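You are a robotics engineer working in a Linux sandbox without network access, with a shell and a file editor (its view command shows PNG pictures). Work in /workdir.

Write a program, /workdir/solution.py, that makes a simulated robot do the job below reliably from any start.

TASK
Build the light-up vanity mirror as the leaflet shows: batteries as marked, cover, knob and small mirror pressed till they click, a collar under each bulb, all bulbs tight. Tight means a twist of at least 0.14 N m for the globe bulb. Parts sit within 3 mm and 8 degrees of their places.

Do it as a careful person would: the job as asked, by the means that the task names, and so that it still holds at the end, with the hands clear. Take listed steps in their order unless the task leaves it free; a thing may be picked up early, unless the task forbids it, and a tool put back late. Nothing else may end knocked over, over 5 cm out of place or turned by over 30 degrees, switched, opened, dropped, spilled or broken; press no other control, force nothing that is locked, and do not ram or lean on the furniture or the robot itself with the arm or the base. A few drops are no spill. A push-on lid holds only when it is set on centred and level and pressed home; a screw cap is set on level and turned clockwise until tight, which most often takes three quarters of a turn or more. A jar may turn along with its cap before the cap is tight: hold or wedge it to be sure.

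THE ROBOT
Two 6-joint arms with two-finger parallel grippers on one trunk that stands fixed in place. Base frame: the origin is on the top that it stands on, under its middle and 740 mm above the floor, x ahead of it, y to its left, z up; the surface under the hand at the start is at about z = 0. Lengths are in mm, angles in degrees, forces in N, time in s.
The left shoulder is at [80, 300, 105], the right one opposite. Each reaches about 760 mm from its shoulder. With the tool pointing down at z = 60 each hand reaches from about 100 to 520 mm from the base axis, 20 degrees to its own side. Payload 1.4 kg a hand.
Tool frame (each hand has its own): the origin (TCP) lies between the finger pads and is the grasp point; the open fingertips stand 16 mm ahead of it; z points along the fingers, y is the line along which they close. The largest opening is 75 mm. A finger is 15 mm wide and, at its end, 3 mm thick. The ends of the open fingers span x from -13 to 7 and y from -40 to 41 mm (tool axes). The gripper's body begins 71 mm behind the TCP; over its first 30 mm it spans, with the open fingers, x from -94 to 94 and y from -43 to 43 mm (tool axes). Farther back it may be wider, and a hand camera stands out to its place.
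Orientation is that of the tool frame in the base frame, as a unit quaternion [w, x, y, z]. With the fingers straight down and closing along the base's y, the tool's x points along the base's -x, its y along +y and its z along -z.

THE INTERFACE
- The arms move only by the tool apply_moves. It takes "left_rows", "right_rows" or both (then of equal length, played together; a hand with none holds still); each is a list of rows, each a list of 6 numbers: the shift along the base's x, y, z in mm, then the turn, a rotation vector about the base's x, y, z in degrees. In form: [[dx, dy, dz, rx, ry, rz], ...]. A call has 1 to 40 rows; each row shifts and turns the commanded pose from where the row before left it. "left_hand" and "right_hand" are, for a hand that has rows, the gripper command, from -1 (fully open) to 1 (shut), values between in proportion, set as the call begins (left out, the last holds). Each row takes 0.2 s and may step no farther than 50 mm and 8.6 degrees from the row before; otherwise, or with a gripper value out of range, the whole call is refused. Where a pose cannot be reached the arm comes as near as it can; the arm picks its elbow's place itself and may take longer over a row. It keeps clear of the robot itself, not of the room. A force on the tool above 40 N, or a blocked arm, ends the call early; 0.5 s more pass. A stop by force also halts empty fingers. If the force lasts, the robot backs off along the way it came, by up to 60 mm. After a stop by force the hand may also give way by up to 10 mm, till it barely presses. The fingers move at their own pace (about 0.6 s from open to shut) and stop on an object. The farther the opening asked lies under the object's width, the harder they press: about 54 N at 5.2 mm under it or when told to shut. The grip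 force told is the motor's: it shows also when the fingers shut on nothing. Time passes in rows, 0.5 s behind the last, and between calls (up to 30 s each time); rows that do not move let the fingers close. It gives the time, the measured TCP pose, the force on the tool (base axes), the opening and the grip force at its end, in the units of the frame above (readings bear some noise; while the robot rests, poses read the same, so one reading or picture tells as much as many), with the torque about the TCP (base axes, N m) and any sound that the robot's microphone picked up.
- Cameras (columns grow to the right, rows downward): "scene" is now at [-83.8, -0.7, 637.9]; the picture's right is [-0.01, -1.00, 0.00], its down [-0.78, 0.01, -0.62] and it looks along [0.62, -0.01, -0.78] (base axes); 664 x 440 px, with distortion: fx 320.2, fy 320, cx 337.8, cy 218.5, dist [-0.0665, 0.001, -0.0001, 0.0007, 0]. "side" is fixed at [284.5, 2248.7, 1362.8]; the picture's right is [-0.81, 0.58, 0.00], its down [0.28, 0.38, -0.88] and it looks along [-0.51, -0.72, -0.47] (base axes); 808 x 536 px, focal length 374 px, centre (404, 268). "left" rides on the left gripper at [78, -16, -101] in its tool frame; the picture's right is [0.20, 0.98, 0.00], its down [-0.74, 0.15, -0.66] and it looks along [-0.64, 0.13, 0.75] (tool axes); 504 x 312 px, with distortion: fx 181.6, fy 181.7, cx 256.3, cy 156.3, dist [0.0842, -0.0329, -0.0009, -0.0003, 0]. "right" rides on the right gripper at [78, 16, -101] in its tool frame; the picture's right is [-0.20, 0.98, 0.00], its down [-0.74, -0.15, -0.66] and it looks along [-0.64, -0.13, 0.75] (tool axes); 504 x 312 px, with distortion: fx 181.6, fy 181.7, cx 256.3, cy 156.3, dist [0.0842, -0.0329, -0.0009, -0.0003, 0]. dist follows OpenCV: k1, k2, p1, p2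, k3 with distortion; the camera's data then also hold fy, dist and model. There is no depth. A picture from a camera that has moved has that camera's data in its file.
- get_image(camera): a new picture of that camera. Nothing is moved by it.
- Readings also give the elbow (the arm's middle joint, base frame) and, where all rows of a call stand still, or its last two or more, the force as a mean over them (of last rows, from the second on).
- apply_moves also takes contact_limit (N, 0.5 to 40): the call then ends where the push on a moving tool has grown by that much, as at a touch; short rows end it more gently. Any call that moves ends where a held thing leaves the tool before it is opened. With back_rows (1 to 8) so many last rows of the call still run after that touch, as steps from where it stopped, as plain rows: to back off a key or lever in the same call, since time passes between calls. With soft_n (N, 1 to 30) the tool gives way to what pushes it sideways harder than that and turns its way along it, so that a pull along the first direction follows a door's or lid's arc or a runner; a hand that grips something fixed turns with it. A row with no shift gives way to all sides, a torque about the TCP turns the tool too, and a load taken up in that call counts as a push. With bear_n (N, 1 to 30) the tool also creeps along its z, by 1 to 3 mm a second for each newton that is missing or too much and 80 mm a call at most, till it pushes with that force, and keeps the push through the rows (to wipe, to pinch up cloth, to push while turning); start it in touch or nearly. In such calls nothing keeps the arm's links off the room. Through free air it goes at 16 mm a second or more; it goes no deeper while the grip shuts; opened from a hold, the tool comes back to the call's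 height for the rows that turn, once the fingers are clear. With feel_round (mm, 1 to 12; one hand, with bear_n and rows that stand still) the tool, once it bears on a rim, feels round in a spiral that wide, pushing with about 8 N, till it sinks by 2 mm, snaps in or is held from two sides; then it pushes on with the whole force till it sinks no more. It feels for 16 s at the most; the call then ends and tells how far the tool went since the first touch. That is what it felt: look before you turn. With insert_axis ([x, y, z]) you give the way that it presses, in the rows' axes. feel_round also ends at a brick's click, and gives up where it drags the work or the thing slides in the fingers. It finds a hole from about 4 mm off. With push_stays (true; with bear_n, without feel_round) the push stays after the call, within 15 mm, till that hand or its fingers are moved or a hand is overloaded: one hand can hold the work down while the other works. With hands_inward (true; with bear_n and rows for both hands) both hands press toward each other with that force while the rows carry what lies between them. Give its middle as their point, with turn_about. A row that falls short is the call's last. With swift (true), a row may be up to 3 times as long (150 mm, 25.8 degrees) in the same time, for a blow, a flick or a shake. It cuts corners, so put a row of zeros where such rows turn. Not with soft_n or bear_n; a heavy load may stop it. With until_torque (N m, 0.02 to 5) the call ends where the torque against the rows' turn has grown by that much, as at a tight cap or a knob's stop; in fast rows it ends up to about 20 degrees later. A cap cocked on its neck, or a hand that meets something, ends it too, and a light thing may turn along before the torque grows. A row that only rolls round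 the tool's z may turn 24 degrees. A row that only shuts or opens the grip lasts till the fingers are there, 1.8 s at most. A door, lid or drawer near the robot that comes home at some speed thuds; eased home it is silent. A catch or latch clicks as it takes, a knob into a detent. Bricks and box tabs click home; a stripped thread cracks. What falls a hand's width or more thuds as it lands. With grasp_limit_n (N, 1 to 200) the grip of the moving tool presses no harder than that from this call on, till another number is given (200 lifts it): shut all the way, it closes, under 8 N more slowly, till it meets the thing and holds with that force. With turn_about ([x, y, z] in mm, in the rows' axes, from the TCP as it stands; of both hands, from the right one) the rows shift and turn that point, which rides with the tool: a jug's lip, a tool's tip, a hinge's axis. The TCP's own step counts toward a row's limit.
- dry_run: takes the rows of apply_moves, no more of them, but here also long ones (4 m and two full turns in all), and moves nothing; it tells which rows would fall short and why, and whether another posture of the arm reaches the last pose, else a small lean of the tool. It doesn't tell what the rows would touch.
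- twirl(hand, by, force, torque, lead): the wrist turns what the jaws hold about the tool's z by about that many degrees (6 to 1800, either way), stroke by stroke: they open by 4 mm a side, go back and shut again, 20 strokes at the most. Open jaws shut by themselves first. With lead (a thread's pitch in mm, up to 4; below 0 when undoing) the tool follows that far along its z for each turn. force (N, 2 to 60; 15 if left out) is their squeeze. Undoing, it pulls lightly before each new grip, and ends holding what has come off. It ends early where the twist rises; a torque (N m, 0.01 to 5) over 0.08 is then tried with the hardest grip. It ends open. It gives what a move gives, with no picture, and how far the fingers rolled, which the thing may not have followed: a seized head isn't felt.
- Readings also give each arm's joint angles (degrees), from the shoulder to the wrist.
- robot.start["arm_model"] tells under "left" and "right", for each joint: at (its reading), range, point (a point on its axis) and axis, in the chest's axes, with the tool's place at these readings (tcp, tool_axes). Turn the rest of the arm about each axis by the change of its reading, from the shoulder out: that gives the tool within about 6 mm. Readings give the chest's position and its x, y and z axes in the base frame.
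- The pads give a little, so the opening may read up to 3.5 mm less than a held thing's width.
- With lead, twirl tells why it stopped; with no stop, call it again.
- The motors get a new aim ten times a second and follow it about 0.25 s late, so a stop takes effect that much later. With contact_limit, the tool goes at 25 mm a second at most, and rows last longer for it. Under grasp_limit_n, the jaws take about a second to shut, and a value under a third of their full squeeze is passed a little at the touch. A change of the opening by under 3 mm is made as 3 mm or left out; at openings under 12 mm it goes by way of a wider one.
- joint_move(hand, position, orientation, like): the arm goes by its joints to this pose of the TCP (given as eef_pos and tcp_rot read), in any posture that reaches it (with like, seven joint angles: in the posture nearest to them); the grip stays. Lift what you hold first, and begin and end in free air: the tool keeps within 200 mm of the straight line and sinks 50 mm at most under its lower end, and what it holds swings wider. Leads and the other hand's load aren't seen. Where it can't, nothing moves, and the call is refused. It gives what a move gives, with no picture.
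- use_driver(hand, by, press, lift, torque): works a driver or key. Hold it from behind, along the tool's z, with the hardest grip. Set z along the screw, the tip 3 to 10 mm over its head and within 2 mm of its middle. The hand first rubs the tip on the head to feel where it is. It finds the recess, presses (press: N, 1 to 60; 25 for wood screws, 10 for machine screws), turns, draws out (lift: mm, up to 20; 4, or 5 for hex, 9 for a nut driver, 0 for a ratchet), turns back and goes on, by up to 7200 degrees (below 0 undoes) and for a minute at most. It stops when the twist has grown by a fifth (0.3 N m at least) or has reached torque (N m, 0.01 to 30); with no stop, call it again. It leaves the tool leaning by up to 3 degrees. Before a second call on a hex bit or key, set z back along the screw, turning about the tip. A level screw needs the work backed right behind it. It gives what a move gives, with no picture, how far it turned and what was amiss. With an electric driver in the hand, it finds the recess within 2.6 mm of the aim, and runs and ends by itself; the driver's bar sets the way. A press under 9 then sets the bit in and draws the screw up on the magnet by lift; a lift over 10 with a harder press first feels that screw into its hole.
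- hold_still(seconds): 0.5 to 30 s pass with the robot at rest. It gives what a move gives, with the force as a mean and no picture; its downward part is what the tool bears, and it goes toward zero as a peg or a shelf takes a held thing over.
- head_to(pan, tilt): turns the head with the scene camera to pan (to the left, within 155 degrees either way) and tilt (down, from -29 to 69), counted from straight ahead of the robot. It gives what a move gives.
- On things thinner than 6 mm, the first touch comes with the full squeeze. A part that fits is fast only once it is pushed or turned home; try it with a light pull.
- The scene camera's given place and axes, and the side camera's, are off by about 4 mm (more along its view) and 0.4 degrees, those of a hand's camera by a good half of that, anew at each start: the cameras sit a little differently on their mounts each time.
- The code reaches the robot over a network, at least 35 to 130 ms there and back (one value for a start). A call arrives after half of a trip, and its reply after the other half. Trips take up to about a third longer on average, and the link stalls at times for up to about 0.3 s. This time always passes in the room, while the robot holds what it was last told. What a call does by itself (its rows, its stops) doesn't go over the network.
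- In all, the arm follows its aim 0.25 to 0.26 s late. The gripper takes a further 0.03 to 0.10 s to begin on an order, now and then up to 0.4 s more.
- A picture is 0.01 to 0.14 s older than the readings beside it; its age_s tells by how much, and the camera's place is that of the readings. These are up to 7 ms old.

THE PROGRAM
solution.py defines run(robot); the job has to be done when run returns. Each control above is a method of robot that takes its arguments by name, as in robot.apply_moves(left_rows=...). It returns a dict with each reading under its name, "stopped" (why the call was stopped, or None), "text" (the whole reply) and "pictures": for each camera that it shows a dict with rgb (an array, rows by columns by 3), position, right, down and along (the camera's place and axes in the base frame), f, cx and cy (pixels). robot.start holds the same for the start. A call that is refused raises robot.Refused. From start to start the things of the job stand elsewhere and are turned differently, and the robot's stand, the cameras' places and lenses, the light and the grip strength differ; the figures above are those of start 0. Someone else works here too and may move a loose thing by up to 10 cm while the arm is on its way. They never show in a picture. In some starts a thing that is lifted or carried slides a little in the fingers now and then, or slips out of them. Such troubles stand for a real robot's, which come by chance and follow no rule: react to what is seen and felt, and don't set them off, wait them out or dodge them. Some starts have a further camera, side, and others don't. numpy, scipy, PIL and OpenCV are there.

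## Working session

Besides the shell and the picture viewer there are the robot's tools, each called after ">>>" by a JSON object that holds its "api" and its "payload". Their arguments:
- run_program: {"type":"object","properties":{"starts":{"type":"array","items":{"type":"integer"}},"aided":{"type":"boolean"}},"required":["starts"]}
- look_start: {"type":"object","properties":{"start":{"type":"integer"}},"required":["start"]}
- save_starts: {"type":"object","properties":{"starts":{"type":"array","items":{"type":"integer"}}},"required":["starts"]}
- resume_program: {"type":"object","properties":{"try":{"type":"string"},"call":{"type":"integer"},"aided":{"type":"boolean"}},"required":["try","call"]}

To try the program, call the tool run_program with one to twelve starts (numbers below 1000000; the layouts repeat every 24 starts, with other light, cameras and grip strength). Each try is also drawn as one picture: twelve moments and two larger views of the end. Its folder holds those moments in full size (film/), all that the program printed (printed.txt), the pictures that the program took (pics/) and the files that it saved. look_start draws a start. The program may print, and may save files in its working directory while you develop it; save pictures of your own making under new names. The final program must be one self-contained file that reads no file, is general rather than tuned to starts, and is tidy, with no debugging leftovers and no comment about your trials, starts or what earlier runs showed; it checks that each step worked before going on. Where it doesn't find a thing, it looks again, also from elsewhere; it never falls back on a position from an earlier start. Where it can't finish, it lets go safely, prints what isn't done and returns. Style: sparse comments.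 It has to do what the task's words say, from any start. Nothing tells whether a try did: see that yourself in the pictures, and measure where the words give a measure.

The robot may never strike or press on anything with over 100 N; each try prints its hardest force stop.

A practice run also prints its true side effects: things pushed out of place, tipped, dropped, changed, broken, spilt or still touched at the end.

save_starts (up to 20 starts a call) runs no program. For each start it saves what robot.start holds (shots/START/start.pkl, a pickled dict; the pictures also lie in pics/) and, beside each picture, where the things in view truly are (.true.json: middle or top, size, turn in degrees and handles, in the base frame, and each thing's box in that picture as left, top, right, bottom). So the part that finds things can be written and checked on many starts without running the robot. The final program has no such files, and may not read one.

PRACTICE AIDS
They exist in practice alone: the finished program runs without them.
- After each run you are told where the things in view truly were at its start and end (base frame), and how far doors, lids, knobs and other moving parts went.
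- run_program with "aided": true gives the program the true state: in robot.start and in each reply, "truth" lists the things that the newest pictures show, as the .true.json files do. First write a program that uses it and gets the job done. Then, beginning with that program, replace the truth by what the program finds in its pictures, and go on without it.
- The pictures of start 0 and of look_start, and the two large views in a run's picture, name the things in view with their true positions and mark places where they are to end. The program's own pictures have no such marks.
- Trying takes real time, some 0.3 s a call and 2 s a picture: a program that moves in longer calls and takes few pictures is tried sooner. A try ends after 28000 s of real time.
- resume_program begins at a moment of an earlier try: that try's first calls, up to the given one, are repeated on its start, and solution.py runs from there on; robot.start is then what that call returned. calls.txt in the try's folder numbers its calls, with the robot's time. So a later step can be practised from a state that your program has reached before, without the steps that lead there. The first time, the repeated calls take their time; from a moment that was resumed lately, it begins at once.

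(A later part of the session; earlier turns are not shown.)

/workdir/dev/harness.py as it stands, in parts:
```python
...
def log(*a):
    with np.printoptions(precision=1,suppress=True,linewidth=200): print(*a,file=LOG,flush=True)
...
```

```bash
cd /workdir; cat dev/harness.py dev/lib.py dev/show.py dev/mk.sh dev/ov.py dev/mont.py; ls runs/023_start0 | head -50; ls runs/023_start0/pics | wc -l
```

```text
# ======== development harness
import pickle, traceback, time, os
LOG=open('log.txt','w')
def log(*a):
    with np.printoptions(precision=1,suppress=True,linewidth=200): print(*a,file=LOG,flush=True)
TN={'globe bulb':'Bulb','dimmer knob':'Knob','battery':'Battery','magnifying mirror':'Mirror','battery cover':'Cover','bulb collar':'Collar'}
FRT=np.array([(345,70),(295,220),(345,-230),(295,120),(345,20),(345,170),(345,120),(295,320),(295,520)])
def six(T): return np.r_[T[:3,3],heading(T[:3,0]),angle(T[:3,2],Z)]
def centre(p,T): return apply(T,[(0,0,-13 if isinstance(p,Bulb) else 0)])[0]
class Spy:
    def __init__(s,robot): s.r=robot; s.n=0; s.last=None; s.start=robot.start; s.Refused=robot.Refused; s.clock=0; s.truth=None
    def __getattr__(s,k):
        f=getattr(s.r,k)
        def g(*a,**kw):
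            t0=time.time()
            try: r=s.last=f(*a,**kw)
            except s.Refused as e: log('   REFUSED',k,str(e)[:200]); raise
            SPENT[k]=SPENT.get(k,0)+np.array([1,time.time()-t0]); s.n+=1; s.clock=r.get('clock',s.clock)
            if k=='get_image': s.truth=r.get('truth')
            odd={x:r[x] for x in r if x not in s.start and x not in ('truth','taken') and 'joints allow' not in x and 'mean force' not in x}
            if r.get('stopped') or odd: log('   call',s.n,k,r.get('stopped'),odd)
            return r
        return g
SPENT={}; VIEWS=[]; _fit=fit_part; _print=print
def fit_part(part,T,views,*a):
    r=_fit(part,T,views,*a)
    if views and hasattr(views[-1],'fits') and len(views[-1].fits)<6: views[-1].fits.append((type(part).__name__,inv(views[-1].T)@r[0],r[1]))
    return r
def print(*a,**k):
    if 'file' not in k: log('PRINT',*a)
    _print(*a,**k)
_Assembly=Assembly
class Assembly(_Assembly):
    def origin(s): return np.r_[FRT[norm(FRT-s.board[:2,3],axis=1).argmin()],0]
    def true(s,part,local):
        c=[(np.array(t['centre'])-s.origin(),t) for t in s.robot.truth or [] if TN.get(t['name'])==type(part).__name__]
        if not c: return ''
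        c,t=min(c,key=lambda c:norm(c[0]-centre(part,local))); return 'true %s y%.0f t%.0f'%(c.astype(int).tolist(),t['yaw'],t['tilt'])
    def snap(s,arm):
        v=super().snap(arm); v.n=s.robot.n; v.truth=s.robot.truth; v.held=arm.held and arm.held.name; v.mount=arm.mount(); v.fits=[]
        VIEWS.append(v)
        for old in VIEWS[-60:-59]: old.maps={}
        return v
    def scan(s,cells,views=()):
        old=s.loose(); super().scan(cells,views); F=inv(s.frame())
        log('SCAN',len(cells),'call',s.robot.n,' '.join('%s%.0f(%d,%d,%d)'%(p.name[:3],100*p.score,*(F@p.T)[:3,3].round()) for p in s.loose() if p not in old))
    def choose(s,seat):
        s.plans=getattr(s,'plans',0)+1
        t=time.process_time(); plan,final=super().choose(seat); p=plan.part
        log('PLAN' if final else 'RELAY',p.name,plan.arm.name,'cost %.0f spread %.0f tilts %.0f %.0f'%(plan.cost,plan.grasp.spread,angle((p.T@plan.grasp.T)[:3,2],-Z),angle((plan.goal@plan.grasp.T)[:3,2],-Z)),six(inv(s.frame())@p.T),'->',(inv(s.frame())@plan.goal)[:3,3],'%.0fs'%(time.process_time()-t),'call',s.robot.n)
        return plan,final
    def spot(s,part,view):
        try: super().spot(part,view)
        finally: L=inv(s.frame())@part.T; log('  spot',view.n,'%.2f'%part.score,centre(part,L),s.true(part,L))
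    def grip(s,arm,opening,force=200):
        super().grip(arm,opening,force)
        if force==8: log('  shut',arm.opening,'z %.1f'%arm.tool()[2,3],s.miss)
    def weigh(s,arm,view,*a):
        super().weigh(arm,view,*a); p=arm.held; view.note='share %.2f'%p.share
        if view.n!=getattr(s,'sighting',None): log('  weigh',view.n,gap(p.T,inv(p.grasp.T)),'%.2f'%view.fits[0][2],len(view.fits),arm.opening)
    def sight(s,arm,*a):
        s.sighting=s.robot.n+1; v=super().sight(arm,*a); p=arm.held
        if p: L=s.seen(arm); log('  sight',v.n,centre(p,L),'lean %.1f'%s.lean(p,L),s.true(p,L),'| %d/%d %.2f %d'%(*v.quality[:2],v.fits[0][2],len(v.fits)))
        return v
    def go(s,arm,T,step=14,**k):
        r=super().go(arm,T,step,**k)
        if arm.held and step<4: log('    go',six(s.seen(arm)),arm.reply[arm.name+'_ft_force'])
        if step==7: s.miss=gap(arm.tool(),T)[:3]
        return r
    def peck(s,arm,aim):
        n=s.robot.n; super().peck(arm,aim); log('    peck',s.robot.n-n,aim[:3,3],'->',six(s.seen(arm)),arm.reply[arm.name+'_ft_force'])
    def press(s,arm):
        n=s.robot.n; super().press(arm); log('  press','clicked' if arm.clicked else 'NO CLICK',s.robot.n-n-1,six(s.seen(arm)) if arm.held else 'tips')
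    def stroke(s,arm,T):
        t=super().stroke(arm,T); s.tw=getattr(s,'tw',[])+[t]; return t
    def screw(s,part):
        s.tw=[]; r=super().screw(part); log('  screw',r[0].name,r[1],'idle %.2f'%s.tw[0],' '.join('%.2f'%(t-s.tw[0]) for t in s.tw[2::2])); return r
    def confirm(s,arm,part):
        r=super().confirm(arm,part); v=VIEWS[-1]; L=inv(s.frame())@v.T@v.fits[-1][1]; log('  confirm',v.n,r,'%.2f'%v.fits[-1][2],gap(L,part.place)[:3],'%.1f'%s.lean(part,L),s.true(part,part.place)); return r
    def recover(s):
        global TROUBLES; TROUBLES+=1
        if TROUBLES>MAXT: raise RuntimeError('too many troubles')
        super().recover()
    def prepare(s):
        if not RESUME: return super().prepare()
        st=pickle.load(open(RESUME,'rb')); now=s.robot.r.start; s.__dict__.update(st)
        for a in s.arms: a.robot=s.robot; a.errors=s.x[s.slots[a.name][0]:s.slots[a.name][-1]+1]
        s.robot.n=int(RESUME.split('/')[-1].split('.')[0])
    def fill(s,seat):
        if seat.part or (ONLY and not ONLY(s.seats.index(seat))): return
        for a in s.arms: a.robot=None; a.reply={k:v for k,v in a.reply.items() if k!='pictures'}
        pickle.dump({k:v for k,v in s.__dict__.items() if k!='robot'},open('%d.state'%s.robot.n,'wb'))
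        for a in s.arms: a.robot=s.robot
        log('== seat',s.seats.index(seat),seat.kind.name,'call',s.robot.n,'clock',s.robot.clock,'frame',s.x[-3:],*[(a.drag*100).T.astype(int).tolist() for a in s.arms if s.seats.index(seat)%6==0])
        super().fill(seat)
    def __init__(s,robot):
        global JOB; JOB=s
        if RESUME: robot.start=pickle.load(open(os.path.dirname(RESUME)+'/start.pkl','rb'))
        pickle.dump(robot.start,open('start.pkl','wb')); super().__init__(robot)
for _c in (Battery,Cover,Knob,Mirror,Collar,Bulb,Arm,Seat,Grasp): _c.__module__='kit'
import types, sys
sys.modules['kit']=_m=types.ModuleType('kit'); _m.__dict__.update({c.__name__:c for c in (Battery,Cover,Knob,Mirror,Collar,Bulb,Arm,Seat,Grasp)})
TROUBLES=0; MAXT=5; RESUME=None; ONLY=None; _run=run
def run(robot):
    t=time.time()
    try: _run(Spy(robot))
    except Exception: log(traceback.format_exc()); _print(traceback.format_exc()[-400:])
    B=JOB; log('END call',B.robot.n,'clock',B.robot.clock,'real %.0f'%(time.time()-t),'cpu %.0f'%time.process_time(),SPENT)
    out=[dict(n=v.n,h=v.arm.name,state=v.state,opening=v.opening,T=v.T,local=v.local,quality=v.quality,depth=cv2.imencode('.png',v.depth.astype(np.uint16))[1],truth=v.truth,held=v.held,mount=v.mount,fits=v.fits) for v in VIEWS]
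    pickle.dump(dict(views=out,x=B.x,P=B.P,board=B.board,white=[a.white for a in B.arms],lens=[a.lens for a in B.arms],mount=[a.given_mount for a in B.arms]),open('log.pkl','wb'))
import sys,time,pickle,glob,os
os.chdir('/workdir'); sys.path.insert(0,'dev')
_f=f'/tmp/all{os.getpid()}.py'; open(_f,'w').write(''.join(open(f).read() for f in sorted(glob.glob('src/[a-z]_*.py'))+['dev/fake.py']).replace('~keep','np.logical_not(keep)')); exec(compile(open(_f).read(),_f,'exec'))
np.set_printoptions(precision=2,suppress=True,linewidth=220)
from mont import mont
def load(path):
    D=pickle.load(open(path+'/log.pkl','rb')); seed=int(path.split('start')[-1]); R=Fake(seed); B=Bench(R)
    B.x[:]=D['x'];B.P=D['P'];B.board=D['board']; V=[]
    for a,w,l,m in zip(B.arms,D['white'],D['lens'],D['mount']): a.white,a.lens,a.given_mount=w,l,m
    for d in D['views']:
        a=B.arms[d['h']=='right']; v=View(a,d['rgb'],d['T']); v.raw=d['rgb']; v.state=d['state']; v.opening=d['opening']; v.local=d['local']; v.quality=d['quality']; v.depth=d['depth'].astype(np.float32); v.truth=d['truth']; v.tag=d['tag']; v.fits=d.get('fits',[]); v.held=d.get('held'); v.mount=d.get('mount'); v.frame=d.get('frame'); V.append(v)
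    B.W=B.board@inv(R.F)
    return D,B,V
def draw(v,pts=(),scale=1,mask=False,crop=None,text=''):
    im=v.raw.copy()
    if mask: im[v.depth<1000,2]=160
    im=cv2.resize(im,None,fx=scale,fy=scale,interpolation=cv2.INTER_CUBIC)
    for P,c in pts:
        for u in (v.project(P) if P.shape[-1]==3 else P).reshape(-1,2): cv2.circle(im,tuple((((u+.5)*scale-.5)*8).astype(int)),6,c,-1,cv2.LINE_AA,3)
    if crop is not None:
        u=(v.project(np.array(crop[0]))+.5)*scale; h=crop[1]; im=cv2.getRectSubPix(im,(2*h,2*h),(float(round(u[0]))+.5,float(round(u[1]))+.5))
    if text: cv2.putText(im,text,(2,im.shape[0]-4),0,.4,(255,255,0))
    return im
def truths(V):
    out={}
    for v in V:
        for t in (v.truth['things'] if isinstance(v.truth,dict) else v.truth or []):
            if 'centre' in t: out.setdefault((t['name'],tuple(t['centre'])),t)
    return list(out.values())
NAMES={'globe bulb':'Bulb','dimmer knob':'Knob','battery':'Battery','magnifying mirror':'Mirror','battery cover':'Cover','bulb collar':'Collar'}
def centre(p,T=None):
    T=p.T if T is None else T
    return apply(T,[(0,0,-13 if isinstance(p,Bulb) else 0)])[0]
def compare(B,parts,T,verbose=False):
    T=[t for t in T if t['name'] in NAMES]; used=set(); rows=[]
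    for p in parts:
        c=apply(inv(B.W),[centre(p)])[0]; m=[i for i,t in enumerate(T) if NAMES[t['name']]==type(p).__name__ and norm(c-t['centre'])<22]
        if m:
            t=T[m[0]]; used.add(m[0]); rows.append((p,t,c-t['centre']))
            if verbose: print('  ',type(p).__name__.ljust(8),'%.2f'%p.score,c-t['centre'],'yaw',t['yaw'],'%.0f'%heading(p.T[:3,2] if isinstance(p,Bulb) else p.T[:3,0]),'tilt',t['tilt'],'%.0f'%angle(p.T[:3,2],Z),len(p.views))
        else: rows.append((p,None,c))
    return rows,[t for i,t in enumerate(T) if i not in used]
exec(open('dev/lib.py').read())
def fitcrop(v,scale=3,h=130,k=-1,outline=True):
    if not v.fits: return draw(v,[],1,crop=(v.T[:3,3]+v.T[:3,2]*100,h),text=v.tag)
    n,Tc,sh=v.fits[k]; p=globals()[n](v.T@Tc); P,t,o=p.outline(p.T,v.T[:3,3]); f,nn,st,shown=v.edges(P,t,o,'tones',0,2); r=((f-v.project(P))*nn).sum(1); g=st>.022
    return draw(v,[(P[g&(abs(r)<.7)],(0,255,0)),(P[g&(abs(r)>=.7)],(0,120,255)),(P[shown&~g],(255,0,0))] if outline else [],scale,crop=(centre(p),h),text=f'{V.index(v)} {n} {sh:.2f}')
if __name__=='__main__' and len(sys.argv)>1:
    D,B,V=load(sys.argv[1]); idx=eval(sys.argv[2]) if len(sys.argv)>2 else range(len(V)); kw=eval('dict('+(sys.argv[3] if len(sys.argv)>3 else '')+')'); cols=kw.pop('cols',5)
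    mont([fitcrop(V[i],**kw) for i in idx],'v/a.png',cols,1)
#!/bin/bash
# mk.sh [extra python line]
cd /workdir; cat src/[a-z]_*.py dev/harness.py > solution.py; [ -n "$1" ] && echo "$1" >> solution.py; python -c "import ast;ast.parse(open('solution.py').read())"
import sys;sys.path.insert(0,'dev')
from vis0 import *
from mont import mont
np.set_printoptions(precision=1,suppress=True,linewidth=220)
ims=[]
for s in (0,4,5,21):
    L=pickle.load(open(f'runs/006_start{s}/log.pkl','rb'))
    for h in ('left','right'):
        E=[e for e in L if e['h']==h and e['tag']=='cal']
        a=np.array([e['r']['pictures'][h]['rgb'] for e in E]).astype(np.float32)
        m=np.percentile(a,70,axis=0).astype(np.uint8)[100:170,185:330]
        m=cv2.resize(m,None,fx=6,fy=6,interpolation=cv2.INTER_CUBIC)
        e=E[0];P=e['r']['pictures'][h];Rc=np.array([P['right'],P['down'],P['along']]).T
        X=np.array([[x,y,z] for y in (-37.5,37.5) for x,z in((0,0),(0,16),(7,16),(-7,0),(7,0))],float)
        for u in project(X@e['R'].T+e['p'],P['position'],Rc)[0]: cv2.circle(m,tuple(((u-[185,100]+.5)*6).astype(int).tolist()),3,(0,255,0),-1)
        for u in project(X,*CAM[h])[0]: cv2.circle(m,tuple(((u-[185,100]+.5)*6).astype(int).tolist()),2,(255,0,0),-1)
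        print(s,h,np.mean([e['R'].T@(e['r']['pictures'][h]['position']-e['p']) for e in E],0))
        ims.append(m)
mont(ims,'v/a.png',2,.8)
import sys
from PIL import Image, ImageDraw
def mont(files,out,cols=2,scale=1.0,crop=None):
    ims=[Image.open(f).convert('RGB') if isinstance(f,str) else Image.fromarray(f) for f in files]
    if crop: ims=[i.crop(crop) for i in ims]
    w,h=int(ims[0].width*scale),int(ims[0].height*scale)
    W=Image.new('RGB',(w*cols,h*((len(ims)+cols-1)//cols)))
    for i,(f,im) in enumerate(zip(files,ims)):
        im=im.resize((w,h),Image.BICUBIC)
        ImageDraw.Draw(im).text((3,3),f.split('/')[-1] if isinstance(f,str) else str(i),fill=(255,255,0))
        W.paste(im,((i%cols)*w,(i//cols)*h))
    W.save(out)
if __name__=='__main__':
    mont(sys.argv[4:],sys.argv[1],int(sys.argv[2]),float(sys.argv[3]))
140.state
180.state
222.state
250.state
277.state
312.state
339.state
361.state
383.state
404.state
457.state
479.state
60.state
calls.txt
film
film.png
log.pkl
log.txt
pics
printed.txt
solution.py
start.pkl
294
```

```bash
cd /workdir; cat runs/023_start0/log.txt | cut -c1-190
```

```text
SCAN 835 call 60 col83(-144,328,17) col82(-37,341,17) cov81(48,424,17) col78(-96,-318,17) col78(63,305,18) bul77(96,-458,23) kno76(39,-393,16) bat75(-64,-393,14) bul75(75,240,57) bul69(75,-2
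== seat 0 battery call 60 clock 150.6 frame [353.4  70.7   0.2] [[27, 28, 26, 35, 56, 38], [13, -7, -10, 22, 1, 15]] [[29, 21, 29, 59, 44, 44], [-1, 5, -25, 11, 4, 1]]
PLAN battery right cost 19 spread 34 tilts 2 10 [-117.3 -442.6   13.2  105.6    7.8] -> [-100.  -28.   37.] 0s call 60
  spot 64 0.76 [-112.3 -455.6    8.7] true [-113, -455, 12] y-77 t12
PRINT trying again: the battery lies otherwise
PLAN battery right cost 21 spread 34 tilts 10 10 [ -64.1 -393.    13.8  -90.3    0.2] -> [-100.  -28.   37.] 0s call 69
  spot 73 0.75 [ -63.3 -393.1   15. ] true [-64, -393, 15] y-90 t0
  shut 20.7 z 27.4 [-0.8  2.1 -1.4]
  shut 20.7 z 26.6 [-1.   1.5 -0.8]
  shut 20.7 z 25.8 [-0.1  1.3 -1.7]
  shut 20.9 z 25.7 [ 0.6  1.2 -1.5]
  shut 20.9 z 25.7 [-0.1  0.6 -1.7]
  shut 20.7 z 25.7 [ 1.4  0.4 -1.2]
  shut 20.9 z 25.7 [ 1.5  0.2 -0.4]
PRINT trying again: no hold on the battery
SCAN 113 call 115 bat84(-24,-472,10) bat83(-113,-455,11) bat72(-65,-394,18) kno69(38,-394,18) col65(-95,-320,20) col28(70,-324,15) col27(-5,-302,20)
PLAN battery right cost 22 spread 34 tilts 9 10 [ -64.5 -394.    17.8  -90.7    0.6] -> [-100.  -28.   37.] 0s call 115
  spot 119 0.69 [ -63.2 -393.3   15.1] true [-64, -393, 15] y-90 t0
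  shut 13.3 z 30.1 [-1.3 -0.7 -0.1]
  weigh 126 [-1.1  0.4 -0.7 -0.1 -1.6 -0.4] 0.82 1 12.8
  sight 128 [-99.1 -27.5  71.5] lean 0.1 true [-99, -26, 70] y-91 t7 | 67/111 0.73 1
  sight 130 [-99.7 -28.8  58.2] lean 0.5 true [-100, -27, 57] y-90 t7 | 65/105 0.82 1
    peck 2 [-100.  -28.   49.] -> [-99.8 -29.5  44.8 -90.    1.1] [-2.6, -4.6, 1.1]
    go [-99.9 -29.6  43.5 -89.9   0.3] [1.1, 2.8, 4.0]
  sight 134 [-99.6 -28.3  44.1] lean 7.9 true [-100, -28, 42] y-90 t7 | 53/97 0.47 1
   call 136 apply_moves None {'heard': 'snap'}
  press clicked 2 [-100.2  -28.2   38.4  -88.4    7.3]
  confirm 140 True 0.64 [ 0.6 -0.5  0. ] 0.8 true [-100, -28, 37] y-90 t5
== seat 1 battery call 140 clock 291.0 frame [353.3  70.9   0.1]
RELAY battery right cost 25 spread 34 tilts 1 0 [ -23.7 -472.5   10.5   29.6    0.6] -> [-219.3    0.5    7. ] 9s call 140
  spot 143 0.74 [ -22.8 -472.8    6.9] true [-23, -472, 7] y29 t0
  shut 13.4 z 18.7 [-0.4 -0.1  0.4]
  weigh 150 [-0.8  0.  -1.6 -0.   1.2  0.6] 0.60 1 12.9
  weigh 152 [-2.1 -0.  -0.2 -0.1 -0.2  0.2] 0.46 1 12.9
PLAN battery left cost 21 spread 34 tilts 0 0 [-219.1    0.8    7.   -30.3    0. ] -> [-100.   32.   37.] 0s call 155
  spot 159 0.87 [-218.1    1.8    8.2] true [-218, 1, 7] y-30 t0
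  shut 13.6 z 21.5 [0.4 1.2 1. ]
  weigh 166 [-0.8  0.   0.1  0.3 -0.1 -1.1] 0.76 1 12.9
  sight 168 [-98.8  33.4  69.4] lean 0.0 true [-99, 33, 68] y-91 t3 | 65/123 0.81 1
  sight 170 [-99.1  33.9  59.3] lean 0.8 true [-99, 33, 58] y-90 t3 | 61/112 0.83 1
    peck 2 [-100.   32.   49.] -> [-100.1   33.6   44.5  -90.1    1.6] [-0.7, 1.5, 1.2]
    go [-100.    33.4   43.5  -90.1    0.3] [1.5, -1.1, 6.1]
  sight 174 [-100.    32.2   42.5] lean 0.3 true [-100, 32, 42] y-91 t4 | 57/102 0.61 1
   call 176 apply_moves None {'heard': 'snap'}
  press clicked 2 [-98.7  33.2  38.9 -90.9   0.4]
  confirm 180 True 0.64 [ 0.7 -0.5  0.3] 0.5 true [-100, 32, 38] y-91 t3
== seat 2 battery call 180 clock 363.8 frame [353.5  71.3   0.3]
RELAY battery right cost 27 spread 34 tilts 7 0 [-114.3 -455.3   10.6  -76.6    7.2] -> [-219.5    0.8    7. ] 9s call 180
  spot 184 0.82 [-114.3 -454.5   13.9] true [-113, -455, 12] y-76 t12
  shut 13.4 z 25.6 [ 0.2 -0.9  1. ]
  weigh 191 [ 0.1  0.   0.3  0.2 -0.4  0.8] 0.78 1 12.9
  weigh 193 [-0.8 -0.4  1.4  0.2 -1.4  1.4] 0.44 6 12.9
PLAN battery left cost 25 spread 34 tilts 0 0 [-219.4    0.6    7.   -30.3    0. ] -> [-100.   92.   37.] 0s call 196
  spot 200 0.69 [-220.3    1.4    7.8] true [-220, 1, 7] y-29 t12
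  shut 13.6 z 18.8 [ 0.2  0.6 -0.1]
  weigh 207 [-0.4 -0.  -2.3 -0.3 -0.9 -0.5] 0.65 1 12.9
  sight 209 [-100.7   91.4   71.3] lean 0.6 true [-101, 91, 71] y-90 t3 | 81/121 0.83 1
  sight 211 [-100.2   93.5   59. ] lean 0.4 true [-101, 93, 58] y-90 t3 | 74/114 0.81 1
    peck 3 [-100.   92.   49.] -> [-99.6  92.9  44.1 -89.9   1.2] [-0.6, -0.1, 2.3]
    go [-99.5  92.5  42.8 -90.2   0.4] [1.4, -2.2, 5.9]
  sight 216 [-99.4  90.8  40.2] lean 5.6 true [-100, 92, 42] y-91 t4 | 66/106 0.59 1
   call 218 apply_moves None {'heard': 'snap'}
  press clicked 2 [-99.2  91.2  35.6 -91.4   6.1]
  confirm 222 True 0.72 [ 0.8 -0.4 -0.3] 1.6 true [-100, 92, 37] y-91 t1
== seat 3 cover call 222 clock 442.1 frame [353.4  71.9   0.4]
PLAN cover left cost 17 spread 50 tilts 3 0 [ 49.8 422.3  16.6   2.6   2.9] -> [-100.   32.   40.] 0s call 222
  spot 225 0.87 [ 49.  422.3  17.6] true [48, 423, 18] y3 t0
  shut 29.4 z 30.8 [-0.1 -1.7  1. ]
  weigh 232 [-0.7 -0.1  1.2 -0.1 -0.3  0.1] 0.79 1 28.9
  sight 234 [-99.2  32.2  76.8] lean 2.4 true [-100, 33, 74] y-90 t0 | 61/108 0.73 1
  sight 236 [-99.9  34.3  58.9] lean 2.6 true [-101, 34, 59] y-89 t2 | 57/95 0.79 1
    peck 3 [-100.   32.   53.] -> [-98.8  33.4  51.9 -89.8   0.5] [-1.8, 1.6, 2.2]
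    peck 2 [-100.    31.5   52.1] -> [-100.8   31.8   46.1  -90.3    1.3] [-0.8, 1.0, 0.3]
    go [-99.6  32.2  41.5 -90.    0.4] [1.7, -2.2, 2.2]
  sight 243 [-99.3  32.7  41.4] lean 0.7 true [-100, 32, 42] y-89 t0 | 50/87 0.79 1
   call 246 apply_moves None {'heard': 'snap'}
  press clicked 3 [-99.1  33.6  40.1 -89.7   0.6]
  confirm 250 True 0.85 [ 0.6 -0.3  0.1] 0.8 true [-100, 32, 40] y-90 t0
== seat 4 knob call 250 clock 481.4 frame [353.2  71.7   0.4]
PLAN knob right cost 6 spread 46 tilts 0 0 [  36.5 -395.4   18.3   -0.6    0.3] -> [-100. -115.   39.] 0s call 250
  spot 254 0.74 [  37.5 -393.6   16.1] 
  shut 25.7 z 25.1 [-0.7 -0.8  1.2]
  weigh 261 [ 0.2  0.  -1.5  0.  -1.   0.2] 0.65 1 25.0
  sight 263 [ -97.7 -114.6   69.5] lean 0.3  | 77/101 0.65 1
  sight 265 [ -99.2 -113.9   58.6] lean 0.9  | 68/97 0.65 1
    peck 3 [-100. -115.   48.] -> [-100.3 -115.    41.6   30.2    0.9] [-0.7, -0.6, 0.8]
    go [-100.1 -114.4   40.2   29.9    0.1] [1.7, 2.0, 2.1]
  sight 270 [ -99.8 -114.8   40.5] lean 0.1  | 61/89 0.65 1
   call 273 apply_moves None {'heard': 'snap'}
  press clicked 3 [-100.7 -115.3   39.5   30.2    0.5]
  confirm 277 True 0.72 [ 0.4  0.3 -0.1] 2.4 
== seat 5 small mirror call 277 clock 520.5 frame [352.6  70.8   0.4]
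PLAN small mirror right cost 9 spread 75 tilts 11 10 [ 178.8 -436.3   15.9   -4.     1.6] -> [-22. -62.  40.] 0s call 277
  spot 280 0.51 [ 182.4 -428.9   12.1] 
PRINT trying again: the small mirror lies otherwise
PLAN small mirror right cost 18 spread 75 tilts 19 20 [ 183.9 -428.    12.1    0.3    0.7] -> [-22. -62.  40.] 0s call 284
  spot 288 0.45 [ 181.5 -425.8   11.7] 
  shut 54.9 z 24.8 [-0.9  1.1 -0.3]
  weigh 295 [ 5.6  0.1 -3.  -0.5  3.3  0.3] 0.70 1 54.2
  sight 297 [-25.7 -63.   72.4] lean 0.3  | 119/185 0.75 1
  sight 299 [-23.2 -60.9  58.4] lean 0.6  | 116/182 0.77 1
    peck 4 [-22. -62.  49.] -> [-21.6 -60.5  44.3 -14.9   0.6] [-0.7, -0.9, 1.4]
    go [-19.4 -61.4  40.6 -15.3   0.3] [2.0, 2.6, 2.6]
  sight 305 [-21.2 -61.6  41.8] lean 1.7  | 98/171 0.78 1
   call 308 apply_moves None {'heard': 'snap'}
  press clicked 3 [-20.7 -61.9  40.3 -15.6   2.4]
  confirm 312 True 0.74 [0.9 0.4 0.3] 0.8 
== seat 6 collar call 312 clock 575.5 frame [353.1  70.9   0.3] [[22, 22, 19, 38, 55, 29], [-4, -25, 10, 0, 1, -10]] [[18, 24, 19, 58, 36, 47], [-2, 14, -19, -8, -3, -5]]
PLAN collar left cost 7 spread 64 tilts 1 0 [-36.2 340.4  16.9  -5.4   1.5] -> [ 97. 138.  39.] 1s call 312
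  spot 316 0.84 [-36.3 340.   16.8] true [-38, 340, 17] y-89 t0
  shut 43.4 z 26.5 [0.4 0.5 1.9]
  weigh 323 [-0.  -0.1 -0.7  0.1 -0.2 -0.1] 0.90 1 42.7
  sight 325 [ 95.4 139.5  83.4] lean 0.4 true [96, 140, 83] y142 t1 | 47/61 0.85 1
  sight 327 [ 97.1 138.4  70.9] lean 0.1 true [97, 139, 71] y141 t1 | 46/60 0.87 1
    peck 4 [ 97. 138.  59.] -> [  96.3  138.9   58.9 -134.9    0.5] [-1.2, -0.2, 2.6]
    peck 3 [ 97.  137.5  58.9] -> [  96.3  137.7   51.7 -135.1    0.9] [-2.2, 0.3, -0.5]
    go [  96.2  138.6   39.1 -135.     0.5] [2.7, -1.2, 4.1]
  sight 336 [ 96.4 138.   40.3] lean 1.3 true [96, 138, 39] y141 t0 | 53/66 0.62 1
  confirm 339 True 0.64 [-0.8 -0.1  0.4] 2.4 true [96, 138, 39] y141 t0
== seat 7 collar call 339 clock 618.5 frame [353.7  71.6   0.3]
PLAN collar right cost 13 spread 64 tilts 9 10 [ -95.9 -320.6   20.4   -0.6    1.5] -> [  97. -138.   39.] 0s call 339
  spot 343 0.81 [ -94.1 -318.5   17. ] true [-95, -318, 17] y-90 t0
  shut 42.3 z 27.3 [-0.5  1.9  1. ]
  weigh 350 [ 0.   0.1 -2.   0.3  0.4  0.2] 0.85 1 41.7
  sight 352 [  96.6 -139.6   81.5] lean 1.2 true [97, -139, 80] y-45 t0 | 78/119 0.75 1
  sight 354 [  97.3 -137.5   67.9] lean 0.4 true [97, -137, 67] y-45 t1 | 63/99 0.84 1
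    peck 2 [  97. -138.   59.] -> [  97.  -139.1   52.7   44.9    0.6] [-1.3, 0.2, 0.6]
    go [  95.5 -137.6   40.1   45.1    0.2] [4.4, 3.1, 3.8]
  sight 358 [  96.2 -137.9   39.8] lean 0.6 true [97, -138, 39] y-45 t0 | 55/96 0.74 1
  confirm 361 True 0.73 [0.3 0.1 0.2] 1.0 true [97, -138, 39] y-45 t0
== seat 8 collar call 361 clock 653.2 frame [353.7  70.8   0.3]
PLAN collar left cost 5 spread 64 tilts 1 0 [-143.4  328.5   16.8    2.1    1.1] -> [ 26. 138.  39.] 0s call 361
  spot 365 0.86 [-143.3  328.8   14.8] true [-144, 328, 17] y180 t0
  shut 42.8 z 26.4 [ 0.2 -0.9 -1.5]
  weigh 372 [-0.5 -0.2 -1.8  0.4  1.2  0.4] 0.89 1 42.2
  sight 374 [ 25.9 136.6  81.2] lean 0.4 true [26, 136, 80] y72 t0 | 96/134 0.86 1
  sight 376 [ 25.5 138.4  69.2] lean 0.1 true [25, 138, 68] y72 t0 | 96/132 0.88 1
    peck 2 [ 26. 138.  59.] -> [  26.2  138.4   53.  -105.3    1. ] [-1.0, 0.1, 0.6]
    go [  26.6  139.1   40.1 -104.9    0.3] [5.2, -2.4, 5.9]
  sight 380 [ 26.  138.3  40.7] lean 0.8 true [26, 138, 39] y72 t0 | 73/101 0.70 1
  confirm 383 True 0.72 [ 0.3 -0.4  0.3] 0.7 true [26, 138, 39] y72 t0
== seat 9 collar call 383 clock 687.4 frame [353.1  71.1   0.4]
PLAN collar left cost 15 spread 64 tilts 9 10 [ 64.2 304.1  17.6  -0.4   0.8] -> [  26. -138.   39.] 0s call 383
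  spot 386 0.78 [ 63.2 305.4  16.3] true [63, 305, 17] y-135 t0
  shut 43.5 z 27.1 [-0.1  0.6  0.9]
  weigh 393 [ 1.   0.  -0.5 -0.3  1.1 -0. ] 0.90 1 42.8
  sight 395 [  28.6 -136.7   81.3] lean 0.1 true [28, -137, 81] y179 t1 | 62/83 0.90 1
  sight 397 [  27.3 -135.7   67.4] lean 1.0 true [27, -136, 67] y179 t1 | 57/74 0.83 1
    peck 2 [  26. -138.   59.] -> [  26.3 -137.5   52.5  -45.1    1.1] [-2.7, 1.0, -0.2]
    go [  25.7 -136.9   39.8  -45.     0.3] [5.0, -3.7, 3.2]
  sight 401 [  26.2 -137.5   40.6] lean 1.3 true [26, -137, 39] y179 t1 | 61/88 0.74 1
  confirm 404 True 0.82 [0.2 1.  0.3] 1.8 true [26, -137, 39] y179 t0
== seat 10 collar call 404 clock 721.8 frame [352.6  70.7   0.3]
RELAY collar right cost 6 spread 64 tilts 2 0 [  -4.9 -302.3   20.2   -3.6    2.1] -> [-218.4  -58.7    9. ] 1s call 404
  spot 408 0.13 [  -3.1 -301.6   16.5] true [0, -294, 17] y-96 t0
PRINT trying again: the collar is gone
SCAN 114 call 420 bul73(76,-239,56) col59(74,-318,19) bul41(143,-315,36) col38(0,-294,18) bul31(-13,-164,51) bul23(-49,-168,63) bul21(39,-292,27)
RELAY collar right cost 7 spread 64 tilts 0 0 [  74.4 -318.4   18.5    0.1    0.4] -> [-218.7  -59.2    9. ] 1s call 420
  spot 423 0.79 [  76.1 -317.6   16.8] true [75, -318, 17] y-90 t0
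  shut 43.4 z 24.3 [-1.6  0.6 -0.4]
  weigh 430 [-1.3  0.1 -2.5  0.4 -0.3 -0.2] 0.89 1 42.8
  weigh 432 [-1.2  0.1 -2.5 -0.1  0.  -0.2] 0.90 1 42.8
PLAN collar left cost 4 spread 64 tilts 0 0 [-218.7  -59.2    9.    74.8    0. ] -> [-45. 138.  39.] 0s call 435
  spot 439 0.87 [-220.8  -60.5    8.6] true [-220, -60, 9] y-15 t0
  shut 43.4 z 19.8 [0.6 0.  0.8]
  weigh 446 [-0.4 -0.  -0.2  0.5  0.6 -0.3] 0.90 1 42.8
  sight 448 [-45.4 136.3  81. ] lean 0.5 true [-46, 136, 80] y17 t0 | 72/86 0.89 1
  sight 450 [-45.  136.9  69. ] lean 0.4 true [-45, 137, 68] y18 t0 | 67/78 0.88 1
    peck 2 [-45. 138.  59.] -> [-44.6 138.5  51.9 105.5   1.5] [-2.1, 1.2, -0.2]
    go [-44.2 138.   39.5 104.9   0.4] [2.3, -2.5, 4.3]
  sight 454 [-44.3 137.4  39.4] lean 1.3 true [-45, 138, 39] y17 t0 | 65/81 0.76 1
  confirm 457 True 0.82 [ 0.5 -0.8  0.1] 1.0 true [-45, 138, 39] y17 t0
== seat 11 collar call 457 clock 818.0 frame [353.   71.1   0.3]
PLAN collar right cost 31 spread 64 tilts 1 0 [  -0.6 -294.    17.7   -1.2    1.3] -> [ -45. -138.   39.] 0s call 457
  spot 461 0.81 [   1.2 -294.1   16.6] true [0, -294, 17] y-96 t0
  shut 42.7 z 26.0 [-1.5 -1.2  1.4]
  weigh 468 [-0.5  0.1 -1.5 -1.   1.  -0. ] 0.87 1 42.2
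  sight 470 [ -45.5 -140.2   82.8] lean 0.6 true [-46, -140, 81] y26 t1 | 73/98 0.88 1
  sight 472 [ -44.2 -137.2   70.2] lean 0.4 true [-44, -137, 69] y26 t0 | 69/94 0.82 1
    peck 2 [ -45. -138.   59.] -> [ -44.3 -139.3   51.3  119.8    1.7] [-1.8, -1.6, -0.8]
    go [ -44.4 -138.    40.6  120.     0.5] [2.2, 3.1, 4.7]
  sight 476 [ -44.7 -138.3   41.2] lean 1.1 true [-45, -138, 39] y26 t1 | 46/83 0.63 1
  confirm 479 True 0.73 [0.4 0.5 0.6] 1.5 true [-45, -138, 39] y26 t0
== seat 12 bulb call 479 clock 852.7 frame [353.4  71.5   0.2] [[29, 27, 16, 44, 50, 32], [0, -26, 26, -32, 1, -6]] [[22, 29, 32, 65, 36, 41], [-9, 12, -14, -32, 0, 3]]
PLAN bulb left cost 10 spread 60 tilts 11 15 [  75.1  238.8   57.2 -119.9   25.8] -> [ 97. 138.  78.] 1s call 479
  spot 483 0.83 [ 71.1 238.2  45.4] true [75, 240, 44] y-90 t0
PRINT trying again: the bulb lies otherwise
PLAN bulb left cost 14 spread 60 tilts 2 20 [ 74.8 240.1  57.7  19.8  18.6] -> [ 97. 138.  78.] 1s call 485
  spot 488 0.69 [ 72.4 238.9  45.3] true [75, 240, 44] y-90 t0
  shut 39.3 z 59.0 [ 1.3 -0.2  1.7]
  weigh 495 [  1.1  -0.   -1.6   0.2 -39.6   0.3] 0.38 6 38.8
PRINT trying again: out of reach
Traceback (most recent call last):
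  File "solution.py", line 1880, in run
    try: _run(Spy(robot))
         ~~~~^^^^^^^^^^^^
  File "solution.py", line 1767, in run
    job.fill(seat)
    ~~~~~~~~^^^^^^
  File "solution.py", line 1869, in fill
    super().fill(seat)
    ~~~~~~~~~~~~^^^^^^
  File "solution.py", line 1739, in fill
    self.recover()
    ~~~~~~~~~~~~^^
  File "solution.py", line 1856, in recover
    if TROUBLES>MAXT: raise RuntimeError('too many troubles')
                      ^^^^^^^^^^^^^^^^^^^^^^^^^^^^^^^^^^^^^^^
RuntimeError: too many troubles

END call 495 clock 888.6 real 1251 cpu 51 {'apply_moves': array([ 352. , 1113.9]), 'get_image': array([143. ,  83.8])}
```

```bash
cd /workdir; cat > dev/brief.sh <<'E'
#!/bin/bash
# brief.sh dir : log without routine lines
grep -v -E '^    (peck|go)|^  sight|heard.: .snap|^  File|^    [a-z~^]|^  press clicked|confirm [0-9]+ True' $1/log.txt | sed -E 's/ \[\[.*//; s/ +/ /g' | cut -c1-${2:-170}
E
chmod +x dev/brief.sh; for s in 6 2 5; do echo "#### $s"; dev/brief.sh runs/023_start$s | grep -v -E 'weigh|shut [0-9]{2}\.[0-9] z.*XX'; done
```

```text
#### 6
SCAN 832 call 70 col84(156,351,19) col82(-114,334,17) col82(38,309,17) kno76(-86,-398,16) bat73(-25,-301,16) col73(-124,-323,18) bat73(25,-471,8) bat72(-32,-341,17) bul71
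== seat 0 battery call 70 clock 185.3 frame [334.5 170.2 -0.6]
PLAN battery left cost 24 spread 34 tilts 10 0 [ -25.5 -300.8 16.1 -161.2 0.3] -> [-100. -28. 37.] 0s call 70
 spot 73 0.64 [ -25.2 -299. 15.3] true [-26, -300, 15] y-161 t0
 shut 13.6 z 27.2 [0.6 1.2 1.7]
== seat 1 battery call 95 clock 227.8 frame [334.5 170.5 -0.6]
PLAN battery left cost 28 spread 34 tilts 14 10 [ -32.2 -340.9 16.5 13. 0.1] -> [-100. 32. 37.] 0s call 95
 spot 98 0.64 [ -32.5 -344.3 15.6] true [-33, -340, 15] y12 t0
 shut 13.6 z 27.6 [-0.3 -0.2 0.3]
== seat 2 battery call 124 clock 268.8 frame [334.1 171.2 -0.5]
RELAY battery right cost 20 spread 34 tilts 0 0 [ 25.2 -471.8 7.6 -4.4 0.4] -> [-178.9 -261. 7. ] 7s call 124
 spot 128 0.69 [ 25.7 -470.7 6.9] true [24, -470, 7] y-5 t0
 shut 13.6 z 18.9 [-0.9 -0. 0.4]
PLAN battery left cost 19 spread 34 tilts 10 14 [-179.7 -260.6 7. 90.5 0. ] -> [-100. 92. 37.] 0s call 140
 spot 144 0.77 [-179.6 -257.4 7.6] true [-179, -258, 7] y90 t0
 shut 13.6 z 20.1 [-0.6 -0.4 2.3]
== seat 3 cover call 166 clock 346.5 frame [334.7 170.6 -0.6]
PLAN cover left cost 17 spread 50 tilts 0 0 [-10.2 392.6 17.4 -0.5 0.5] -> [-100. 32. 40.] 0s call 166
 spot 169 0.89 [-10.3 393.9 17.8] true [-10, 393, 18] y0 t0
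 shut 29.2 z 27.0 [ 0.1 -0.6 -1.4]
PRINT trying again: the frame is not where it was
PLAN cover left cost 19 spread 50 tilts 0 0 [-10.5 393.4 17.3 -0.1 0.5] -> [-100. 32. 40.] 0s call 284
 spot 287 0.89 [ -9.3 396.5 17.8] true [-9, 395, 18] y-1 t0
 shut 29.2 z 28.1 [-0.7 0.6 0.2]
 call 293 apply_moves stopped in row 7 (left hand): the held thing left the tool; the commanded pose is now the measured one {'stopped in row 7 (left hand)': 'the held th
PRINT trying again: the left arm was stopped: stopped in row 7 (left hand): the held thing left the tool; the commanded pose is now the measured one
SCAN 112 call 303 col74(-114,334,19) bul73(-10,239,57) cov33(-9,394,19)
PLAN cover left cost 17 spread 50 tilts 0 0 [ -8.6 394.1 19.1 176.7 0.4] -> [-100. 32. 40.] 0s call 303
 spot 306 0.88 [ -8.8 393.8 17.9] true [-9, 395, 18] y-1 t0
PRINT trying again: no hold on the cover
SCAN 116 call 333 col86(38,309,17) cov71(60,409,19) col70(-114,334,18) bul52(-10,240,57) kno31(139,353,15)
PLAN cover left cost 25 spread 50 tilts 2 0 [ 59.6 409. 18.7 -1.4 1.8] -> [-100. 32. 40.] 0s call 333
 spot 336 0.87 [ 58.7 408.8 17.7] true [58, 409, 18] y-1 t0
 shut 29.2 z 30.3 [-0.5 -0.1 0.3]
== seat 4 knob call 358 clock 657.8 frame [334.8 171.1 -0.5]
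PLAN knob right cost 7 spread 46 tilts 1 0 [ -87.2 -398.3 16.1 0.5 0.7] -> [-100. -115. 39.] 0s call 358
 spot 362 0.63 [ -85.4 -399. 15.8] 
 shut 25.6 z 25.7 [ 0.1 -0.9 -0.3]
== seat 5 small mirror call 391 clock 704.2 frame [333.8 170. -0.4]
PLAN small mirror right cost 14 spread 75 tilts 8 10 [ 109.3 -445.7 8.6 1.5 4.3] -> [-22. -62. 40.] 0s call 391
 spot 394 0.41 [ 108.5 -448. 8.4] 
 shut 55.6 z 22.2 [-0.7 -2. -0.7]
 press NO CLICK 6 [-22.2 -61.7 41.9 150.5 1.2]
== seat 6 collar call 429 clock 759.4 frame [334.2 170.2 -0.4]
PLAN collar left cost 6 spread 64 tilts 1 0 [-112.8 335.1 17.8 0.8 0.6] -> [ 97. 138. 39.] 0s call 429
 spot 433 0.82 [-114.2 334.8 17.3] true [-115, 334, 17] y5 t0
 shut 42.4 z 24.5 [-0.6 -0.1 0.9]
== seat 7 collar call 455 clock 800.7 frame [334.7 170.9 -0.6]
PLAN collar left cost 11 spread 64 tilts 1 0 [ 38. 309.9 17.2 3.9 0.9] -> [ 97. -138. 39.] 0s call 455
 spot 458 0.81 [ 36.6 309.4 16.8] true [37, 310, 17] y-26 t0
 shut 43.6 z 25.3 [-0.8 -0. 0.4]
== seat 8 collar call 487 clock 848.9 frame [334.3 170.3 -0.6]
PLAN collar left cost 10 spread 64 tilts 8 10 [-124.2 -322.9 18. 0.6 2. ] -> [ 26. 138. 39.] 0s call 487
 spot 490 0.82 [-123.9 -324.5 17.9] true [-125, -322, 17] y9 t0
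 shut 42.0 z 25.5 [ 0.2 -1.6 2.1]
== seat 9 collar call 510 clock 883.3 frame [333.9 170.4 -0.6]
PLAN collar right cost 8 spread 64 tilts 10 10 [-105.3 -485.3 9.7 1.4 0.6] -> [ 26. -138. 39.] 0s call 510
 spot 514 0.79 [-105. -485.4 9.1] true [-107, -484, 9] y174 t0
 shut 43.2 z 20.3 [0.4 0.5 0.7]
== seat 10 collar call 532 clock 915.4 frame [334.2 170.1 -0.4]
PLAN collar left cost 29 spread 64 tilts 31 30 [ 69. -317.5 16.6 0.8 0.8] -> [-45. 138. 39.] 0s call 532
 spot 536 0.80 [ 77. -321.2 19. ] true [75, -318, 17] y-90 t0
PRINT trying again: the collar lies otherwise
PLAN collar left cost 34 spread 64 tilts 30 30 [ 77.2 -321.3 19. -0.6 0.5] -> [-45. 138. 39.] 0s call 539
 spot 542 0.61 [ 79.8 -329.3 18.5] true [75, -318, 17] y-90 t0
PRINT trying again: the collar lies otherwise
RELAY collar right cost 10 spread 64 tilts 1 0 [ 80.1 -329.3 18.5 -8.9 0.8] -> [-199. -280.2 9. ] 1s call 545
 spot 549 0.35 [ 72.2 -324.8 16.4] true [75, -318, 17] y-90 t0
PRINT trying again: the collar lies otherwise
Traceback (most recent call last):
RuntimeError: too many troubles

END call 549 clock 956.5 real 1643 cpu 35 {'apply_moves': array([ 416. , 1532.8]), 'get_image': array([132. , 75.4]), 'joint_move': array([1. , 0.5])}
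#### 2
SCAN 837 call 57 bul85(95,-311,29) col81(-95,-318,18) col81(182,-343,18) col81(-30,-317,18) col80(108,301,16) bul80(-54,-196,29) bat80(-7,-485,7) bul79(30,319,28) bul77(9
== seat 0 battery call 57 clock 156.7 frame [ 335.4 -230.5 0.1]
PLAN battery right cost 17 spread 34 tilts 1 0 [ -64.1 -393.8 15.2 -89.3 1.2] -> [-100. -28. 37.] 0s call 57
 spot 61 0.84 [ -64.2 -393.6 15.2] true [-64, -393, 15] y-90 t0
 shut 13.6 z 29.3 [1.1 0.1 1.6]
== seat 1 battery call 91 clock 212.7 frame [ 335.5 -230.4 0.1]
PLAN battery right cost 21 spread 34 tilts 0 0 [ -17.7 -392.9 15.1 -89.2 0. ] -> [-100. 32. 37.] 0s call 91
 spot 94 0.81 [ -17. -393.9 15.5] true [-18, -393, 15] y-90 t0
 shut 20.6 z 25.6 [1.6 1.2 0.1]
 shut 20.6 z 26.0 [ 0.9 -0.2 -0.5]
 shut 20.6 z 25.4 [ 1.7 0.2 -1.2]
 shut 20.6 z 26.8 [ 0.8 -0.3 1.6]
 shut 20.6 z 27.9 [ 0.5 -1.5 1.8]
 shut 20.6 z 26.9 [ 0.2 -0.6 -0.6]
 shut 20.6 z 25.5 [ 0.1 -1.2 -1. ]
PRINT trying again: no hold on the battery
SCAN 112 call 134 col89(-95,-318,18) col87(-30,-317,18) bat81(-7,-485,8) bat80(-17,-393,16) kno60(-73,-454,10) bul55(115,-451,37) bul46(94,-314,38) bul34(-133,-435,29) bu
PLAN battery right cost 37 spread 34 tilts 19 20 [ -7. -484.9 8.4 177.3 0.6] -> [-100. 32. 37.] 15s call 134
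 spot 137 0.64 [ -3.6 -487.8 8. ] true [-8, -485, 7] y178 t0
PRINT trying again: the battery lies otherwise
PLAN battery right cost 27 spread 34 tilts 10 0 [ -17.4 -392.9 16. -90. 0.4] -> [-100. 32. 37.] 0s call 140
 spot 143 0.78 [ -18.5 -393.4 15.8] true [-18, -393, 15] y-90 t0
 shut 16.4 z 27.7 [2.2 1.2 1.5]
== seat 2 battery call 166 clock 346.1 frame [ 335.6 -230.5 0.1]
PLAN battery right cost 47 spread 34 tilts 30 30 [ -3.5 -487.8 8. 177.8 0. ] -> [-100. 92. 37.] 7s call 166
 spot 169 0.75 [ -5.9 -485.8 7.5] true [-8, -485, 7] y178 t0
 shut 13.3 z 20.9 [ 2.4 -1.1 2. ]
== seat 3 cover call 197 clock 399.3 frame [ 335.4 -230.8 0.1]
PLAN cover right cost 32 spread 50 tilts 19 20 [-10.4 394.7 19.3 -0.3 1.3] -> [-100. 32. 40.] 0s call 197
 spot 200 0.91 [ -9.4 393.7 19. ] true [-10, 393, 18] y0 t0
 shut 29.4 z 27.8 [ 2.3 -2.7 -2.6]
== seat 4 knob call 224 clock 441.3 frame [ 335.2 -230.9 -0. ]
PLAN knob right cost 9 spread 46 tilts 9 10 [ -72. -453.6 10.4 0. 0.9] -> [-100. -115. 39.] 0s call 224
 spot 227 0.78 [ -71.8 -454.6 8.4] true [-75, -453, 12] y156 t19
 shut 25.2 z 22.5 [ 3.2 -0.8 1.3]
== seat 5 small mirror call 253 clock 481.1 frame [ 335.2 -230.5 0.1]
SCAN 980 call 280 col81(-30,-317,18) col78(-96,-319,17) bul74(-54,-196,29) col68(182,-343,17) bul68(29,320,29) bul62(95,-311,29) col59(-39,332,17) col58(-253,233,10) bul5
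PRINT trying again: no small mirror was in sight
PLAN small mirror right cost 28 spread 75 tilts 27 30 [ 116.3 -456.5 8.8 2.9 4.6] -> [-22. -62. 40.] 0s call 283
 spot 286 0.53 [ 125.8 -469.2 7.4] true [117, -455, 12] y22 t11
PRINT trying again: the small mirror lies otherwise
PLAN small mirror right cost 29 spread 75 tilts 28 30 [ 125.6 -469.3 7.4 -1.1 3.1] -> [-22. -62. 40.] 0s call 289
 spot 292 0.42 [ 125.5 -469. 6.5] true [117, -455, 12] y22 t11
 shut 51.4 z 18.7 [ 1.9 -0.9 3.1]
PRINT trying again: no hold on the small mirror
SCAN 88 call 307 col85(182,-343,18) sma55(118,-456,11) bul45(94,-314,41)
PLAN small mirror right cost 32 spread 75 tilts 25 30 [ 117.9 -456. 11.3 -0.1 5.2] -> [-22. -62. 40.] 1s call 307
 spot 310 0.54 [ 125.1 -459.1 12.1] true [118, -455, 12] y22 t11
PRINT trying again: the small mirror lies otherwise
Traceback (most recent call last):
RuntimeError: too many troubles

END call 310 clock 609.8 real 995 cpu 47 {'apply_moves': array([219. , 889.9]), 'get_image': array([91., 54.])}
#### 5
SCAN 831 call 62 col86(-164,386,12) col82(-10,318,18) bul77(72,187,42) kno76(-95,-477,8) cov75(23,417,19) bul74(-95,240,57) col72(75,317,18) bul69(157,289,28) bul67(9,-19
== seat 0 battery call 62 clock 149.0 frame [330.7 17.8 -0.5]
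PLAN battery right cost 18 spread 34 tilts 1 0 [ 42.3 -491.1 6.2 -175.1 1. ] -> [-100. -28. 37.] 0s call 62
 spot 66 0.65 [ 41.1 -491.7 6.8] true [40, -491, 7] y-174 t0
 shut 13.6 z 18.3 [-2.5 -0.2 0.4]
== seat 1 battery call 87 clock 192.7 frame [330.5 17.5 -0.6]
PLAN battery right cost 21 spread 34 tilts 1 0 [ -15.9 -393.4 14.8 -89.7 0.5] -> [-100. 32. 37.] 0s call 87
 spot 90 0.66 [ -16.2 -395.2 14.7] true [-18, -393, 15] y-90 t0
 shut 13.3 z 28.7 [0.5 0.5 0.6]
== seat 2 battery call 110 clock 224.2 frame [329.9 17.6 -0.4]
PRINT trying again: no battery can be taken
PRINT trying again: no battery can be taken
PRINT trying again: no battery can be taken
PRINT trying again: no battery can be taken
PRINT trying again: no battery can be taken
PRINT trying again: no battery can be taken
Traceback (most recent call last):
RuntimeError: too many troubles

END call 123 clock 286.1 real 423 cpu 65 {'apply_moves': array([ 76. , 324.8]), 'get_image': array([47. , 27.9])}
```

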